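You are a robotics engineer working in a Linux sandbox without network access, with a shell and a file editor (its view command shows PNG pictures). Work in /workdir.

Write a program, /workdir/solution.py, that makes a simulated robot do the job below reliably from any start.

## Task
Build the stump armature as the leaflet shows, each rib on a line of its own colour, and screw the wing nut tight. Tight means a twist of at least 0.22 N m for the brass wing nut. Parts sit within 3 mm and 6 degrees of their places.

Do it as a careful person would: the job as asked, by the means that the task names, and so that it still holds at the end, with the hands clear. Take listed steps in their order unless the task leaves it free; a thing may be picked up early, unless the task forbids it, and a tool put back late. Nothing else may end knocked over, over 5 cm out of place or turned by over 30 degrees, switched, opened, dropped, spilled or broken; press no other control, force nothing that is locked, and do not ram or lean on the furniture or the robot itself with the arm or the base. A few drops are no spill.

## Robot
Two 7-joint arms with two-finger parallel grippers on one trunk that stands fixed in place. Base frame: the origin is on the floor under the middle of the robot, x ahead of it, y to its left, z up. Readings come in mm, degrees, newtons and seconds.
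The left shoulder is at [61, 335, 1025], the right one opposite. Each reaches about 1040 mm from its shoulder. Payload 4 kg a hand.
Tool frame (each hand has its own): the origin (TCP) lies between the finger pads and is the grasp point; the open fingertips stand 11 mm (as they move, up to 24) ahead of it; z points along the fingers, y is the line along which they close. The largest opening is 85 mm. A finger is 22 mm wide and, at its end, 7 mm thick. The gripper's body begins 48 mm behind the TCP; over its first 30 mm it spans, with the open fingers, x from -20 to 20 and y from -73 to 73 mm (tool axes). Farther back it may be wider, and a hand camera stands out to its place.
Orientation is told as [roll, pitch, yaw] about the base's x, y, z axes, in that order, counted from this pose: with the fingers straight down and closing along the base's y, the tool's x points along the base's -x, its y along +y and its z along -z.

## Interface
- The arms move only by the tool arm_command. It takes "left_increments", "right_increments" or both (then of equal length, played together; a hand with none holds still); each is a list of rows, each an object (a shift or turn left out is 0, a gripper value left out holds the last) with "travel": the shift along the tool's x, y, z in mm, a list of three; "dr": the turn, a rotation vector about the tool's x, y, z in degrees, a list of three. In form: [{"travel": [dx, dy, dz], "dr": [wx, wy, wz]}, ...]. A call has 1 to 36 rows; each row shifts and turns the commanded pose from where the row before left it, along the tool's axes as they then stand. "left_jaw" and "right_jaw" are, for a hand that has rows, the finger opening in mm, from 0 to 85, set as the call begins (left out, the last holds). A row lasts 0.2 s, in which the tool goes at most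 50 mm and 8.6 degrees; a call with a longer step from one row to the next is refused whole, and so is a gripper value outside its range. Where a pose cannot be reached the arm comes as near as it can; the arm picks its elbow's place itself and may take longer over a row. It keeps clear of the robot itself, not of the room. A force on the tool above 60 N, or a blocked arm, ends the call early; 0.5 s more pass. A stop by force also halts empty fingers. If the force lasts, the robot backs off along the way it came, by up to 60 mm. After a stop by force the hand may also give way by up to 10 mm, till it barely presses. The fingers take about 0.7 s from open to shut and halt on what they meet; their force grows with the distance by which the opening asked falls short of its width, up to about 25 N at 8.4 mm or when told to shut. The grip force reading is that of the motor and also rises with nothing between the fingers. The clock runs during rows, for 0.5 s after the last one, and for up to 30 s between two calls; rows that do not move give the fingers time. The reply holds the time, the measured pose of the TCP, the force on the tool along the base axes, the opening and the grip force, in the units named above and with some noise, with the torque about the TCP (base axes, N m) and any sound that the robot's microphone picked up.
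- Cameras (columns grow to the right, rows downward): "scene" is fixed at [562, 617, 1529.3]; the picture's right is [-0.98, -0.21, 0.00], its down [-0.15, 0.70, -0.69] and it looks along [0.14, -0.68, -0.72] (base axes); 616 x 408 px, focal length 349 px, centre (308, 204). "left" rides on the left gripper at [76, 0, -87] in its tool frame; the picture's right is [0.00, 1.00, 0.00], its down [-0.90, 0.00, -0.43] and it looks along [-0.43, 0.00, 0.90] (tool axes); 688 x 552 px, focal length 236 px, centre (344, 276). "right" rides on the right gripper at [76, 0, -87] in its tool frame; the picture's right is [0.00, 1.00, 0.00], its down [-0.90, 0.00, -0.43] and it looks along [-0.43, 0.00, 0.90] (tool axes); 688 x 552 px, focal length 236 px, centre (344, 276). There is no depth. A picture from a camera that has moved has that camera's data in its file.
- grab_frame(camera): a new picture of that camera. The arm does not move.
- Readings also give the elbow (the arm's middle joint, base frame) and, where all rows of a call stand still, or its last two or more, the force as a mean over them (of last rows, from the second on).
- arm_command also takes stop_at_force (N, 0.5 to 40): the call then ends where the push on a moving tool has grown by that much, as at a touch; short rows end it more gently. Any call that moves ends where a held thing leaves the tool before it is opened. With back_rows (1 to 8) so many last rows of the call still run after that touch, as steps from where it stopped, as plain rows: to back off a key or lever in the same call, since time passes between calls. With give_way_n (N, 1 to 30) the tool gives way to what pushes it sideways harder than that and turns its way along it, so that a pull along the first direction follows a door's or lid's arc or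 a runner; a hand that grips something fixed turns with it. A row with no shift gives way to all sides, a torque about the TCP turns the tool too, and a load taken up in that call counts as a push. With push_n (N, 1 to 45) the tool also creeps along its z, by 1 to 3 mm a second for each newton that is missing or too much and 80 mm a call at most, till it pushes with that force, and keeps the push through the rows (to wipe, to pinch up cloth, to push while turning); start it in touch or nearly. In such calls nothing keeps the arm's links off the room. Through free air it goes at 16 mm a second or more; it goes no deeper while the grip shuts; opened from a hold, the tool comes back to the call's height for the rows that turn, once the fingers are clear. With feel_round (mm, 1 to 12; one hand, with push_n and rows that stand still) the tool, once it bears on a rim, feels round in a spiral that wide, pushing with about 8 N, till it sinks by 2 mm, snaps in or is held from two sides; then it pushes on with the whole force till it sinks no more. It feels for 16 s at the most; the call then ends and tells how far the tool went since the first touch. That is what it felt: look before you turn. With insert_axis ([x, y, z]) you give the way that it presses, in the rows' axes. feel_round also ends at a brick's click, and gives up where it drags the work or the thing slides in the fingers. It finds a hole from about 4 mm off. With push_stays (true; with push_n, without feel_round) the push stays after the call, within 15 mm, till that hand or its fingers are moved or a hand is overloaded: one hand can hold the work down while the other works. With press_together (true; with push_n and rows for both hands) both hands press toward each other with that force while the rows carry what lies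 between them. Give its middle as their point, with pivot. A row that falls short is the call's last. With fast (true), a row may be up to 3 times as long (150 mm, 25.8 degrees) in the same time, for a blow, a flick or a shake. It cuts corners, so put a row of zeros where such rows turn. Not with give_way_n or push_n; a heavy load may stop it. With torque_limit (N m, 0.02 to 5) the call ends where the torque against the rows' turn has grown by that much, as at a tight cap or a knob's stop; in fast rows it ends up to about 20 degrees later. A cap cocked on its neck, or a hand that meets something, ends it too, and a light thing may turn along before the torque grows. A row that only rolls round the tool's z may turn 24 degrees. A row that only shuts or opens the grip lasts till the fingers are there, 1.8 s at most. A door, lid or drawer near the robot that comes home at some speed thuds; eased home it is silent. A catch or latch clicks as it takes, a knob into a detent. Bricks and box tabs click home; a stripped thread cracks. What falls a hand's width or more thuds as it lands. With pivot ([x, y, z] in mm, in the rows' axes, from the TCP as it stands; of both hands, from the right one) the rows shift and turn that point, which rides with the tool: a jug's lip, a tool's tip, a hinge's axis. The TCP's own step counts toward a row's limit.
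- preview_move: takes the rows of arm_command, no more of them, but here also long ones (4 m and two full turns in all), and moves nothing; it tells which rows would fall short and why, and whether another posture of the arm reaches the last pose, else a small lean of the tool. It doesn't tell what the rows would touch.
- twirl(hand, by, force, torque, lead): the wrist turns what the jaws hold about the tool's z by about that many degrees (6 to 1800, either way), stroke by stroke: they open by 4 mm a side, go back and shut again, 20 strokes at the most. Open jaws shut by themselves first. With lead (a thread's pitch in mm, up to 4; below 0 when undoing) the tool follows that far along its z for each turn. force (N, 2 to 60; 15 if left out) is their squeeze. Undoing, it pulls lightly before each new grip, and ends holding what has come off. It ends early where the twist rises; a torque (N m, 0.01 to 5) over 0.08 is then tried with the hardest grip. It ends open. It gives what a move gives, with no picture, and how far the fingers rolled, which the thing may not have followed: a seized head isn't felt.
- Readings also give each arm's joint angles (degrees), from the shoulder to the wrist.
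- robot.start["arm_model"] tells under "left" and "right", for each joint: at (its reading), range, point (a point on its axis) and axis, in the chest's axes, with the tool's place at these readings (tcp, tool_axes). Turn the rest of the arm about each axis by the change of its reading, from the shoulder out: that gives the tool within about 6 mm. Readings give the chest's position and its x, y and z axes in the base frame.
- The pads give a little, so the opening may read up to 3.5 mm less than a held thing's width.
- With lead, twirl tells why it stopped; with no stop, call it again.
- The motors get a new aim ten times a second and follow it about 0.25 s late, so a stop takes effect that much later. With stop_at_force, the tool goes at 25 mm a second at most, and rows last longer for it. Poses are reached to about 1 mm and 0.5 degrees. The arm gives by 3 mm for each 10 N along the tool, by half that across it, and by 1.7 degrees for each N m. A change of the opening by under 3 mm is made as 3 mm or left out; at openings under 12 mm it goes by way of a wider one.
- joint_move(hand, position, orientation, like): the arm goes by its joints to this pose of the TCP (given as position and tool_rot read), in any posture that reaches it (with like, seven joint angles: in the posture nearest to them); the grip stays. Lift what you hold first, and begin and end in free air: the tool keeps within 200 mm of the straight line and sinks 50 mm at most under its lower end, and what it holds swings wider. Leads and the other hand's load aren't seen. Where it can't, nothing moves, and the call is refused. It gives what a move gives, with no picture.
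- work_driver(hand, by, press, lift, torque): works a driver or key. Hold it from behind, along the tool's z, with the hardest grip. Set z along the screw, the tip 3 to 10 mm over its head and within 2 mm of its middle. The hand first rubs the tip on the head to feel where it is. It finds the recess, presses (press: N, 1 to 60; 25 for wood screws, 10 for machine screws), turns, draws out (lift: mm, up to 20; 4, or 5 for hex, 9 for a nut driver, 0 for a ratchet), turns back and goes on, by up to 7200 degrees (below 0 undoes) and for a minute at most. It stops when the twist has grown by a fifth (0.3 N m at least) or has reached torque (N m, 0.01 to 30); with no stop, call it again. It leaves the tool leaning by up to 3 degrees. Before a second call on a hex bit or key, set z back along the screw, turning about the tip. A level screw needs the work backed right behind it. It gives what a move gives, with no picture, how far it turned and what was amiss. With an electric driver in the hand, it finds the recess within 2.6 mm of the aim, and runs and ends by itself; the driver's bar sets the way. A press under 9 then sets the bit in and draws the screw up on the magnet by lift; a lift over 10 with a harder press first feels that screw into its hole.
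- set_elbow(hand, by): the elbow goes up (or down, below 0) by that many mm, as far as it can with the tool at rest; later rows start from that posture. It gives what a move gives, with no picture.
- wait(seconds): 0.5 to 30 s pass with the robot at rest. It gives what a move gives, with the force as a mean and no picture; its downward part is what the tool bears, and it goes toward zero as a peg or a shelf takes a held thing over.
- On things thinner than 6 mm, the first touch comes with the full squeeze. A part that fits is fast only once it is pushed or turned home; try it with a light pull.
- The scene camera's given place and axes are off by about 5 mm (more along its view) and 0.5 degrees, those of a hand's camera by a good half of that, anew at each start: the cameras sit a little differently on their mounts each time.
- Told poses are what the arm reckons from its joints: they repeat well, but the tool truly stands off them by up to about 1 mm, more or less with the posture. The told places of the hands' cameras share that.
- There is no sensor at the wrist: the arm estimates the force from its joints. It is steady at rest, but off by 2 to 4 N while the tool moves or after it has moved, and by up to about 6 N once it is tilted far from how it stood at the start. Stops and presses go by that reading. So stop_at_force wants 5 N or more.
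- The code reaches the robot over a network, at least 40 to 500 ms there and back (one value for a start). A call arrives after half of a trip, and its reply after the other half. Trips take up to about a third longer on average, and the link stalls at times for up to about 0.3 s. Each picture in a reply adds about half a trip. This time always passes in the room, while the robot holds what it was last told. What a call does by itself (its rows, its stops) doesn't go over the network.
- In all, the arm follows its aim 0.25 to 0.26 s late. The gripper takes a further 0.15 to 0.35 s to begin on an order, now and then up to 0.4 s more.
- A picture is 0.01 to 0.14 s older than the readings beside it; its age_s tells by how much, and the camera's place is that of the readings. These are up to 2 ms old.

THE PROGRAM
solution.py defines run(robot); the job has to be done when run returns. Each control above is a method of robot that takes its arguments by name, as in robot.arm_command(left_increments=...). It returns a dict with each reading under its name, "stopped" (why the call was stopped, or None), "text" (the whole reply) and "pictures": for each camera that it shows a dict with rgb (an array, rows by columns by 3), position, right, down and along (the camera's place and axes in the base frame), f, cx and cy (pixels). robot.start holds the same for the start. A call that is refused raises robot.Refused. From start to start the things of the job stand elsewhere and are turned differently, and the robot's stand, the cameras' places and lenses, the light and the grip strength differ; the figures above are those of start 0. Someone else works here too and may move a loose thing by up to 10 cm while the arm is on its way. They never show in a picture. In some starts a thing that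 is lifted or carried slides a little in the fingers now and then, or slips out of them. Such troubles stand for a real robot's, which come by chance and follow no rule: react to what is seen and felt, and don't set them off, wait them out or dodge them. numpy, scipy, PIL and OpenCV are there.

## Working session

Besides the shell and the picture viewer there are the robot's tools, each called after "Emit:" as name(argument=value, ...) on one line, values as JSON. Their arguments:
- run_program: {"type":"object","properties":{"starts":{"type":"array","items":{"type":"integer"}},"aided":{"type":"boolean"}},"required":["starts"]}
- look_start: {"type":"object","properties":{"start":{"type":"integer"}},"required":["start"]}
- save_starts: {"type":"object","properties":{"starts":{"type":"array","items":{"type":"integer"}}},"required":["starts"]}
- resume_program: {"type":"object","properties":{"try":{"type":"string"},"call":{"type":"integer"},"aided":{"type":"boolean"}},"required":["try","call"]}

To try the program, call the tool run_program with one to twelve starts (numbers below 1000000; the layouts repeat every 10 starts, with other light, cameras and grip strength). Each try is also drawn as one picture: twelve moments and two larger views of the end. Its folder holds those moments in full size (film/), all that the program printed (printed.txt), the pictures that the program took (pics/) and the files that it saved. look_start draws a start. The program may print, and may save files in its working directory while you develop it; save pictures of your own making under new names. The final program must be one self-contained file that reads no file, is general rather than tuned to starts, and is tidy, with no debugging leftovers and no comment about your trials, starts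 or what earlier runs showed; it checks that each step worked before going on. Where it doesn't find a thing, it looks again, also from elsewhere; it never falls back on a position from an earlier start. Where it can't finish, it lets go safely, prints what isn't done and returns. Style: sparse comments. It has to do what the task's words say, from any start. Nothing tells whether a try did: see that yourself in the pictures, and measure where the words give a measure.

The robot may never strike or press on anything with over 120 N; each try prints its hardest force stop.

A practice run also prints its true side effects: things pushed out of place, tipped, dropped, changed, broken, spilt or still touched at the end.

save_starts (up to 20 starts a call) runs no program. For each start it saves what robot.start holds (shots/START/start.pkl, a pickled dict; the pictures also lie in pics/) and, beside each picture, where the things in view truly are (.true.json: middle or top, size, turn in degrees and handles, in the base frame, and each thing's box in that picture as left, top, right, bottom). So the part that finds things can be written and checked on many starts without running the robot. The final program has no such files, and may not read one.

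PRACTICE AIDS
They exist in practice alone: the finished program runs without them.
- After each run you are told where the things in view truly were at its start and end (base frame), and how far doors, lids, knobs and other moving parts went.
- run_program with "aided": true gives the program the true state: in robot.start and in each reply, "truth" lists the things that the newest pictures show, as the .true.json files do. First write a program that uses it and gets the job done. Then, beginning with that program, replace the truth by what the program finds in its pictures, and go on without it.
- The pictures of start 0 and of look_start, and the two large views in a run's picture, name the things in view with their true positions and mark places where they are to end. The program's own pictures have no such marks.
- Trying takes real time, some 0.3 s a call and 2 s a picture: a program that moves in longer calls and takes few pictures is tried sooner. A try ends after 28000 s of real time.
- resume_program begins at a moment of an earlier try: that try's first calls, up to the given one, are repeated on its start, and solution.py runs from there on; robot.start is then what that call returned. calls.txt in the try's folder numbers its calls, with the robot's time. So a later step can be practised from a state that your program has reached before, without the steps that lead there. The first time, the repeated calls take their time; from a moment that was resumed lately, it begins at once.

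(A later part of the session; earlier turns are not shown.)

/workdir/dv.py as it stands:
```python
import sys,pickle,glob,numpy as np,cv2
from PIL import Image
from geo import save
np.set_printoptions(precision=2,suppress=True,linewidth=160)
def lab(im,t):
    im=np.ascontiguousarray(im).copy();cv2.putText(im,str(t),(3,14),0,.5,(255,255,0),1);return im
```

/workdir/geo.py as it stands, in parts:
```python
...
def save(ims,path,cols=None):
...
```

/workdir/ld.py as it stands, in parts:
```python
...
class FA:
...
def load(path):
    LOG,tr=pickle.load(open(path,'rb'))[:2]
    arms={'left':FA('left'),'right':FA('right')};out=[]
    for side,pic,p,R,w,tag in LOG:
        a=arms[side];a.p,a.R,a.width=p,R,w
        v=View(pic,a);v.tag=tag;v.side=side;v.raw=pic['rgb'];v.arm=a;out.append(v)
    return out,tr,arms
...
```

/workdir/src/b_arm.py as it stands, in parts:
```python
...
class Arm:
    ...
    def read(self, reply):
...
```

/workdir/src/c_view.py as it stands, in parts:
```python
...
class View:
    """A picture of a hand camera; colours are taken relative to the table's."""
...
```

```bash
cd /workdir; grep -v "spot" runs/008_start0/log.txt | sed -n '14,52p' | cut -c1-210; echo ...; grep -v "spot" runs/008_start0/log.txt | grep -v "   l " | cut -c1-200; tail -12 runs/008_start3/log.txt | cut -c1-200
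```

```text
60    l jump [584.0, -48.0, 990.0] err [-0.0, -0.2, -0.3] [0.1, -0.1, 0.1] F [-0.3, -1.7, -1.4] w 85.2 [35, 32, -1, 79, 1, 44, 0]   
66    l jump [604.1, -123.5, 990.0] err [-0.1, 0.0, -0.4] [-0.1, -0.1, 0.2] F [-0.5, -1.1, -0.4] w 85.2 [55, 45, 2, 63, 41, 59, -81]   
76    l jump [662.1, -43.3, 990.0] err [-0.5, -0.3, -0.4] [0.2, 0.3, 0.4] F [-2.1, -1.8, -1.5] w 85.2 [16, 45, -3, 62, -39, 59, 80]   
82    l jump [652.9, -97.8, 990.0] err [-0.1, -0.0, -0.5] [0.0, 0.0, -0.0] F [-0.2, -0.8, -1.5] w 85.2 [36, 35, 0, 96, 1, -6, -1]   
82 base [672.3, -112.9, 764.2] 39.08 0.92 [-0.1, -0.3, -0.5, -0.2, 0.0, 0.1] last [672.4, -112.6, 764.2]
84    l play [652.9, -97.8, 1000.0] err [-0.1, 0.2, 0.1] [0.0, 0.0, -0.0] F [-0.2, -0.2, -1.9] w 85.2 [35, 34, 0, 95, 1, -4, -1]   
88    l jump [620.0, 220.0, 1000.0] err [0.1, 0.1, 0.1] [0.1, 0.1, -0.2] F [-1.0, -1.5, -1.0] w 85.2 [13, 31, 2, 74, 1, 65, -12]   
95    l jump [631.1, 356.9, 900.0] err [0.1, 0.1, -0.5] [0.0, 0.3, -0.1] F [0.5, -1.4, -0.5] w 85.2 [-2, 33, 1, 130, 2, -38, -1]   
97    l play [631.1, 356.9, 816.0] err [0.6, 0.5, -0.2] [0.0, 0.2, -0.1] F [0.4, 0.2, -0.6] w 85.2 [-3, 48, 0, 131, 1, -53, 0]   
98    l play [631.4, 357.2, 815.9] err [0.0, 0.2, 0.1] [0.0, 0.2, -0.1] F [0.3, 0.3, -0.3] w 50.4 [-3, 48, 0, 131, 1, -53, 0]   
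101    l play [653.3, 358.4, 793.5] err [-0.5, 0.2, 0.3] [0.0, 0.2, -0.1] F [0.6, -0.2, 0.3] w 39.2 [-3, 52, 0, 126, 1, -53, 0]   
103    l play [653.3, 358.4, 765.5] err [0.2, -0.2, 0.4] [0.0, 0.0, -0.0] F [0.1, -0.6, 0.2] w 39.2 [-3, 56, 0, 125, 1, -56, 0] {'stop_at_force': 10}  
104    l play [653.3, 358.4, 765.5] err [-0.1, -0.3, 0.4] [0.1, -0.4, -0.1] F [0.7, 0.0, 0.8] w 23.6 [-3, 57, 0, 126, 1, -57, 0]   
106    l play [653.3, 358.4, 795.5] err [-0.1, -0.5, -0.2] [0.0, -0.2, -0.1] F [1.1, -1.3, -0.4] w 23.6 [-3, 51, 0, 126, 1, -53, 0]   
106 held [1.8, 0.3, -0.1] [-0.0, 0.4, -0.0] 0.9 axis [-0.1, 0.1, 57.3]
109    l play [653.3, 358.2, 977.5] err [-0.4, -0.1, -0.7] [0.1, -0.1, 0.0] F [1.2, 0.7, -0.8] w 23.6 [-3, 23, 0, 123, 1, -20, 0]   
113    l jump [661.8, -105.2, 977.5] err [0.1, 0.7, 0.1] [0.1, 0.1, 0.2] F [-0.2, -0.8, -2.5] w 23.6 [36, 37, 0, 94, -2, -6, 2]   
113 held [0.2, -0.0, -0.1] [-0.0, 0.4, -0.1] 0.86 axis [-0.2, 0.4, 57.3]
115    l play [661.7, -105.1, 957.3] err [0.6, 0.5, 0.7] [-0.0, -0.0, 0.2] F [-1.0, -0.4, -1.6] w 23.6 [35, 39, -1, 95, -2, -9, 2]   
116    l play [661.7, -105.1, 957.3] err [0.1, 0.5, -0.8] [0.1, 0.0, -0.3] F [-1.2, 0.0, -1.7] w 23.6 [34, 39, -2, 95, -1, -9, 2]   
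117    l play [661.7, -105.1, 957.3] err [-0.1, 0.6, 0.1] [0.1, 0.1, -0.3] F [-1.2, 0.1, -2.2] w 23.6 [34, 39, -2, 95, -1, -9, 2]   
118    l play [661.7, -105.1, 957.3] err [-0.4, -0.4, 0.0] [0.1, 0.1, 0.2] F [-1.0, 0.3, -1.9] w 23.6 [36, 39, 0, 95, -2, -9, 2]   
120    l play [661.7, -105.1, 942.3] err [-0.1, -0.2, -0.5] [0.0, 0.0, 0.1] F [-0.9, -0.7, -2.0] w 23.6 [35, 40, -1, 96, -2, -11, 2] {'stop_at_force': 12}  
123    l play [661.7, -105.1, 910.5] err [-0.0, -0.7, 0.2] [0.0, 0.0, 0.1] F [-0.4, -0.9, -1.4] w 23.6 [35, 43, -1, 97, -2, -15, 2] {'stop_at_force': 12}  
125    l play [661.7, -105.1, 878.8] err [0.5, -0.8, -0.1] [0.1, 0.1, 0.1] F [-0.7, -1.3, -0.4] w 23.6 [35, 47, -1, 98, -1, -19, 2] {'stop_at_force': 12}  
127    l play [661.7, -105.1, 847.0] err [0.7, -1.2, 0.5] [0.0, 0.0, 0.1] F [-0.5, -1.9, -1.0] w 23.6 [35, 50, -1, 98, -1, -23, 2] {'stop_at_force': 12}  
129    l play [661.7, -105.1, 815.3] err [0.6, -1.3, 0.3] [0.0, 0.0, 0.1] F [-0.3, -0.6, -0.9] w 23.6 [36, 54, 0, 97, 0, -27, 0] {'stop_at_force': 12}  
132    l play [661.7, -105.1, 783.5] err [0.8, -1.4, 6.1] [-0.2, -0.5, 0.2] F [-3.4, 2.4, 6.0] w 23.6 [36, 58, 0, 97, 0, -30, 0] {'stop_at_force': 12}  
132 seat 766.42 wanted 764.22
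133    l play [662.5, -106.5, 790.6] err [0.0, 0.0, -1.0] [0.0, -0.0, -0.1] F [-3.4, 2.5, 5.6] w 23.6 [36, 58, 0, 97, 0, -30, 0]   
135    l play [662.5, -106.5, 790.1] err [-0.1, 0.0, -0.5] [0.0, -0.0, 0.0] F [-0.2, 0.1, -1.1] w 44.0 [36, 58, 0, 97, 0, -30, 0]   
137    l play [626.1, -80.1, 802.1] err [-1.1, 0.7, -4.4] [-0.1, 0.4, -0.0] F [0.7, -0.6, -1.5] w 44.0 [36, 54, 0, 107, 0, -36, 0]   
140    l play [625.5, -79.7, 990.0] err [0.5, -0.3, -4.3] [0.0, 0.3, -0.0] F [-0.9, -2.3, -1.2] w 44.0 [35, 32, -1, 103, -1, -10, 1]   
140 placed [0.1, -0.3, 0.6] -0.05 0.76
142    l play [625.8, -79.9, 1000.0] err [0.4, 0.2, -1.9] [0.0, 0.2, -0.0] F [0.3, -2.0, -1.5] w 44.0 [35, 30, 0, 102, -1, -8, 1]   
147    l jump [620.0, 220.0, 1000.0] err [0.4, 0.0, -0.9] [-0.2, -0.2, -0.0] F [-0.1, -1.2, -0.9] w 44.0 [12, 31, 1, 75, 2, 65, -13]   
156    l jump [580.8, 123.6, 900.0] err [-0.5, -0.0, -0.3] [0.0, -0.0, 0.1] F [0.3, -1.2, -2.1] w 44.0 [9, 33, -3, 130, 29, -40, -8]   
158    l play [580.8, 123.6, 824.5] err [-0.1, -0.1, 0.1] [0.0, -0.0, 0.1] F [-1.5, -1.0, -1.0] w 44.0 [12, 46, 1, 131, 25, -53, -2]   
160    l play [580.7, 123.6, 824.6] err [0.1, -0.1, 0.2] [0.0, -0.0, 0.0] F [-1.4, -0.9, -0.7] w 50.0 [12, 46, 1, 131, 25, -53, -2]   
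...
3    r play [445.3, -312.1, 1082.4] err [0.1, 0.2, -0.1] [0.0, 0.0, 0.0] F [0.0, 0.1, 0.1] w 85.2 [-49, 32, -87, 87, 32, 91, 143]   
10    r jump [500.0, -380.0, 1060.0] err [0.0, 0.3, -0.2] [-0.1, -0.1, 0.3] F [1.6, 0.4, -0.9] w 85.2 [-9, 11, -1, 92, -1, 67, 8]   
20    r jump [560.0, -340.0, 1000.0] err [0.1, -0.4, -0.1] [-0.1, -0.0, 0.3] F [1.8, -0.1, 1.1] w 85.2 [-1, 21, 0, 90, 0, 59, 2]   
24    r jump [570.1, -146.9, 990.0] err [-0.6, 0.2, 0.4] [-0.0, 0.3, -0.0] F [2.2, -1.8, -0.3] w 85.2 [19, 19, -1, 100, 0, 36, 0]   
30    r jump [643.8, -172.9, 990.0] err [0.3, 0.4, -0.1] [0.2, -0.1, -0.1] F [-0.2, -1.5, 1.6] w 85.2 [-4, 32, -1, 87, -47, 53, 94]   
41    r jump [610.2, -79.8, 990.0] err [0.4, -0.1, -0.2] [-0.1, -0.1, 0.1] F [1.0, -0.9, -2.5] w 85.2 [44, 32, 3, 87, 46, 53, -93]   
48    r jump [650.1, -118.0, 990.0] err [-0.8, -0.1, -0.2] [0.2, 0.1, 0.1] F [0.3, 1.4, 0.9] w 85.2 [18, 24, -1, 116, 0, -15, 0]   
48 base [673.9, -112.4, 764.5] 39.16 0.96 [-1.5, -0.0, 1.2, -0.5, 0.2, 0.0] last [673.6, -112.3, 764.5]
50    r play [650.1, -118.0, 1000.0] err [0.2, 0.0, 0.4] [0.2, 0.1, 0.1] F [0.7, -1.4, 0.0] w 85.2 [18, 23, -1, 115, 0, -13, 0]   
55    r jump [500.0, -380.0, 1060.0] err [-0.3, -0.2, 0.7] [0.0, 0.1, -0.2] F [0.0, -2.1, -1.4] w 85.2 [-5, 11, 3, 92, -2, 67, 8]   
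82 base [672.3, -112.9, 764.2] 39.08 0.92 [-0.1, -0.3, -0.5, -0.2, 0.0, 0.1] last [672.4, -112.6, 764.2]
106 held [1.8, 0.3, -0.1] [-0.0, 0.4, -0.0] 0.9 axis [-0.1, 0.1, 57.3]
113 held [0.2, -0.0, -0.1] [-0.0, 0.4, -0.1] 0.86 axis [-0.2, 0.4, 57.3]
132 seat 766.42 wanted 764.22
140 placed [0.1, -0.3, 0.6] -0.05 0.76
167 held [0.3, 0.2, 2.2] [-0.3, 0.8, -0.2] 0.94 axis [-0.5, 0.6, 57.3]
178 held [0.2, 0.1, -0.3] [0.2, 0.1, -0.1] 0.89 axis [-0.7, 0.6, 57.3]
195 seat 784.5 wanted 784.22
203 placed [0.2, 0.0, -0.8] 0.81 0.82
228 held [2.2, 0.1, 0.4] [-0.0, 0.9, -0.0] 0.92 axis [-0.8, 0.0, 57.3]
233 held [-0.1, -0.0, 0.1] [0.0, 0.1, 0.0] 0.84 axis [-0.7, 0.4, 57.3]
245 seat 810.33 wanted 808.22
252 placed [0.5, 0.5, -0.2] 0.08 0.77
279 held [2.9, 0.2, 4.5] [2.8, 1.0, -3.0] 0.45 axis [-0.6, 0.9, 57.3]
286 held [-0.0, 0.1, 0.3] [-0.9, 0.2, 0.5] 0.54 axis [-0.1, 1.3, 57.3]
296 seat 908.8 wanted 828.22
303 placed [-0.4, -0.0, -3.6] -2.56 0.16
328 held [2.2, -0.1, 0.4] [0.0, 0.7, 0.1] 0.92 axis [-0.5, -0.1, 57.3]
334 held [0.1, -0.1, -0.1] [0.0, 0.3, 0.0] 0.86 axis [-0.5, 0.3, 57.3]
350 seat 854.16 wanted 852.22
357 placed [-0.7, -0.2, -1.6] 0.01 0.7
385 held [0.5, -0.3, 1.9] [0.0, 0.7, -0.5] 0.47 axis [-0.3, 0.6, 57.3]
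391 held [-0.1, -0.1, 0.1] [-0.4, 0.2, 0.7] 0.5 axis [-0.8, -0.1, 57.3]
400 seat 908.82 wanted 872.22
406 placed [-0.7, 0.5, 0.3] 0.38 0.2
245    l play [750.0, 106.0, 824.5] err [-0.1, -0.7, 0.1] [0.0, 0.1, 0.2] F [3.8, 2.5, 2.4] w 44.0 [22, 53, -6, 98, -44, -33, 29]   
247    l play [749.9, 105.7, 824.6] err [-0.1, -0.3, -0.2] [0.0, 0.1, -0.0] F [3.8, 2.5, 2.4] w 50.0 [22, 53, -6, 98, -44, -33, 29]   
247 spot small disc [786.3, 103.2, 741.0] 7.51 0.6 0.96
247 spot small disc [775.5, 111.3, 741.0] 4.9 0.16 0.19
247 spot small disc [774.2, 96.3, 741.0] 46.91 0.11 0.2
247 spot small disc [791.8, 114.0, 741.0] 22.54 0.1 0.19
249    l play [774.3, 103.6, 802.0] err [-0.3, 0.2, -0.4] [0.0, 0.1, -0.0] F [2.3, 1.5, 2.3] w 42.8 [22, 58, -5, 93, -44, -32, 29]   
251    l play [774.3, 103.6, 774.0] err [0.8, 0.4, 0.3] [-0.0, -0.0, 0.1] F [1.8, 1.9, 3.7] w 42.8 [22, 61, -6, 92, -41, -34, 27] {'stop_at_force': 10}  
252    l play [774.3, 103.6, 774.0] err [0.6, 0.2, 0.3] [0.0, 0.1, -0.0] F [1.7, 1.7, 3.7] w 28.4 [22, 61, -6, 92, -41, -34, 27]   
254    l play [774.3, 103.6, 804.0] err [0.0, -0.1, -0.3] [0.0, 0.1, -0.0] F [3.6, 1.7, 3.3] w 28.4 [22, 57, -6, 93, -44, -32, 30]   
254 held [-1.7, -0.3, 0.4] [0.1, 0.2, -0.1] 0.89 axis [-0.2, -0.0, 57.3]
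256    l play [774.3, 103.5, 988.9] err [-0.3, 0.1, 0.5] [-0.1, -0.1, -0.1] F [3.6, 0.7, 0.8] w 28.4 [33, 38, 13, 90, -98, -12, 79]   
```

View /workdir/runs/008_start0/fits0.jpg

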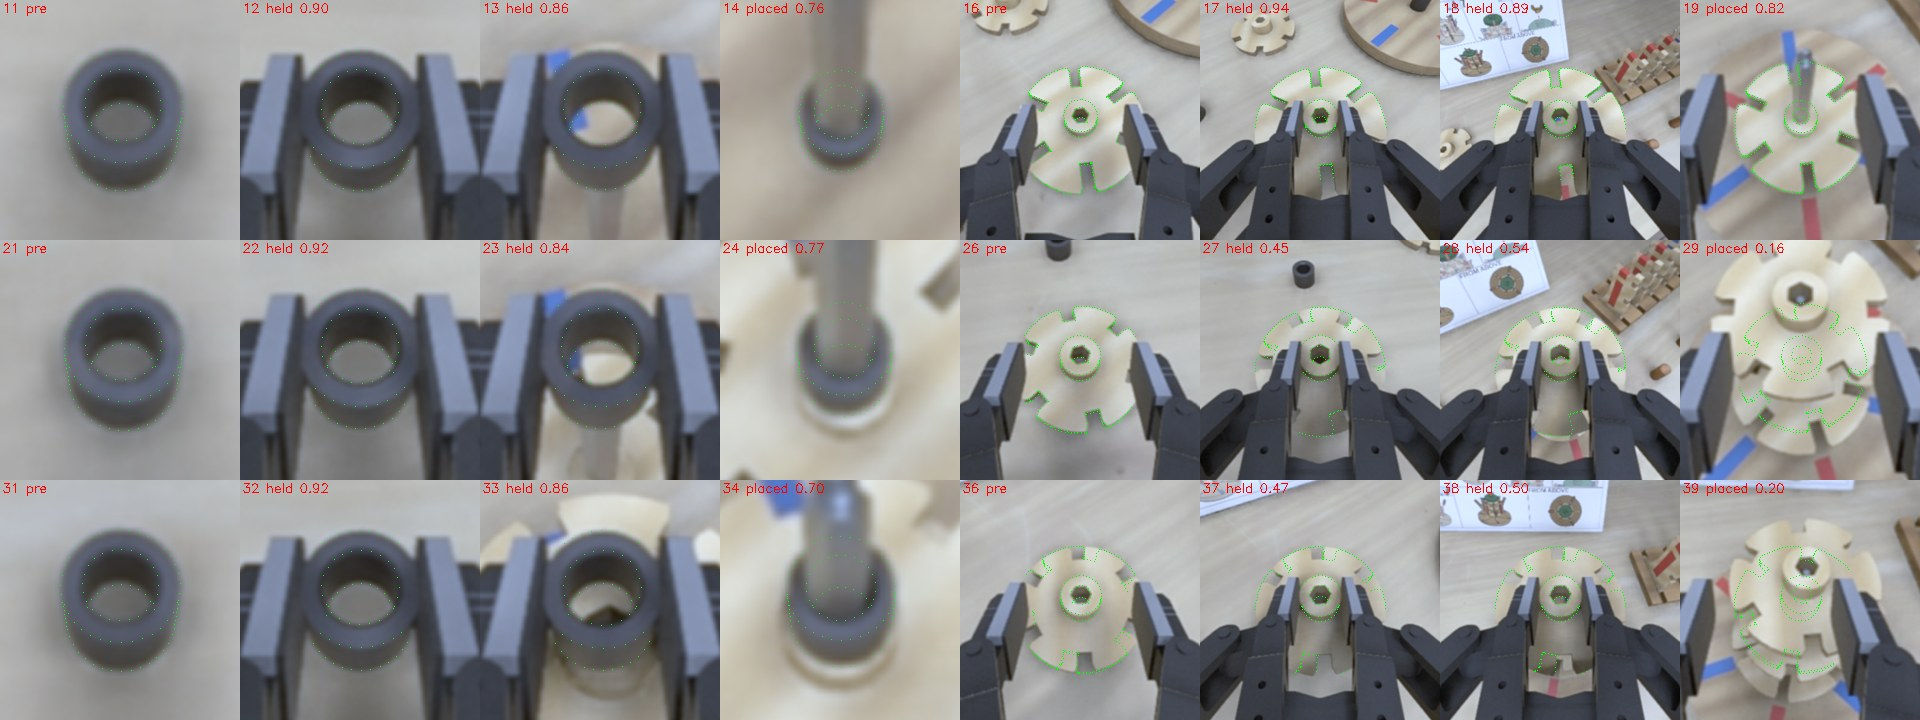

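```bash
cd /workdir; grep -n "spot .*disc" runs/008_start0/log.txt | awk '$(NF-1)>0.3' | cut -c1-100; grep "w 2[5-9]" runs/008_start0/log.txt | cut -c1-170 | awk 'NR%6==1'; ls -l --time-style=full-iso runs/008_start0/pics/*.png | awk '{print $7,$9}' | sed 's/\..* .*\// /' | awk 'NR%5==0' | tr '\n' ' '; tail -5 runs/008_start0/calls.txt | cut -c1-200; ls runs/008_start0/pics | grep png | tr '\n' ' '
cat >> ld.py <<'EOF'
def loadrun(run):
    import geo,os
    d=glob.glob('/workdir/runs/%s*'%run)[0]
    meta=pickle.load(open(d+'/views.pkl','rb'))
    files=[f for f in sorted(glob.glob(d+'/pics/*.png'),key=lambda f:int(os.path.basename(f).split('_')[0])) if not os.path.basename(f).startswith('000') and 'scene' not in f][-len(meta):]
    st=pickle.load(open(d+'/state.pkl','rb')) if os.path.exists(d+'/state.pkl') else {}
    class L:
        def __len__(s): return len(meta)
        def __getitem__(s,i):
            side,p,R,w,mount,wood,t=meta[i][:7]
            a=FA(side);a.p,a.R,a.width,a.mount,a.wood=p,R,w,st[side][0] if side in st else mount,wood
            if side in st: a.base,a.yaw=st[side][2:4]
            pic=geo.cam(files[i]);v=View(pic,a);v.raw=pic['rgb'];v.arm=a;v.side=side;v.t=t;v.n=i;v.file=files[i];return v
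    return L()
def log(*a): pass
def show(*a,**k): pass
EOF
python3 - <<'EOF'
exec(open('/workdir/ld.py').read())
V=loadrun('008_start0')
save([cv2.resize(V[i].raw[200:430,230:460],None,fx=1.6,fy=1.6) for i in (26,27,36,37,38)],'v/a.png')
EOF
```

```text
58:147 spot large disc [609.5, 103.7, 741.0] 32.18 0.49 0.87
67:160 spot large disc [609.3, 104.0, 741.0] 32.14 0.43 0.89
131:259 spot small disc [605.3, 262.8, 741.0] 5.19 0.56 0.91
132:259 spot small disc [779.0, 89.8, 741.0] 27.73 0.44 0.9
140:272 spot small disc [605.1, 262.8, 741.0] 5.05 0.47 0.88
205:365 spot small disc [779.0, 89.7, 741.0] 27.63 0.42 0.92
214:377 spot small disc [779.0, 89.8, 741.0] 13.21 0.41 0.61
166    l play [599.4, 110.9, 774.0] err [0.1, -0.4, -0.3] [0.0, -0.0, 0.0] F [0.1, 0.1, -1.0] w 28.4 [13, 55, 1, 126, 22, -56, 0]   
182    l play [660.3, -106.5, 967.5] err [-0.1, 0.1, -0.9] [-0.0, -0.1, -0.1] F [0.2, -1.1, -0.5] w 28.4 [37, 38, -4, 94, -60, -14, 54]   
193    l play [660.3, -106.5, 841.4] err [0.5, -1.0, 1.9] [-0.2, -0.3, 0.1] F [3.6, -4.4, 0.7] w 28.4 [28, 54, -19, 97, -37, -32, 39] {'stop_at_force': 12}  
286    l jump [659.0, -102.0, 987.5] err [-0.2, 0.5, -0.1] [-0.1, 0.1, -0.1] F [0.0, -1.2, -1.8] w 25.2 [32, 36, -2, 94, 31, -6, -27]   
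294    l play [658.7, -102.1, 933.8] err [0.5, -0.5, 10.4] [-0.8, -0.7, -0.1] F [-2.3, 0.4, 9.6] w 25.2 [40, 40, 9, 98, 28, -15, -30] {'stop_at_force': 12}  
394    l play [658.5, -110.6, 967.7] err [-0.3, -0.1, -0.3] [-0.2, 0.0, 0.2] F [0.2, 0.2, -1.5] w 28.8 [50, 42, 3, 86, 81, 30, -107]   
00:00:00 011_right.png 00:00:00 028_left.png 00:00:00 046_left.png 00:00:00 084_left.png 00:00:00 119_left.png 00:00:00 150_left.png 00:00:00 180_left.png 00:00:00 213_left.png 194 405.1 s arm_command
195 406.3 s arm_command
196 406.7 s grab_frame
197 408.1 s arm_command
198 415.6 s joint_move
000_left.png 000_right.png 000_scene.png 008_right.png 011_right.png 014_right.png 017_right.png 020_right.png 025_left.png 028_left.png 031_left.png 034_left.png 037_left.png 041_left.png 046_left.png 052_left.png 056_left.png 075_left.png 079_left.png 084_left.png 090_left.png 094_left.png 111_left.png 114_left.png 119_left.png 125_left.png 128_left.png 142_left.png 145_left.png 150_left.png 155_left.png 159_left.png 172_left.png 175_left.png 180_left.png 185_left.png 188_left.png 205_left.png 208_left.png 213_left.png 218_left.png 221_left.png 233_left.png 
```

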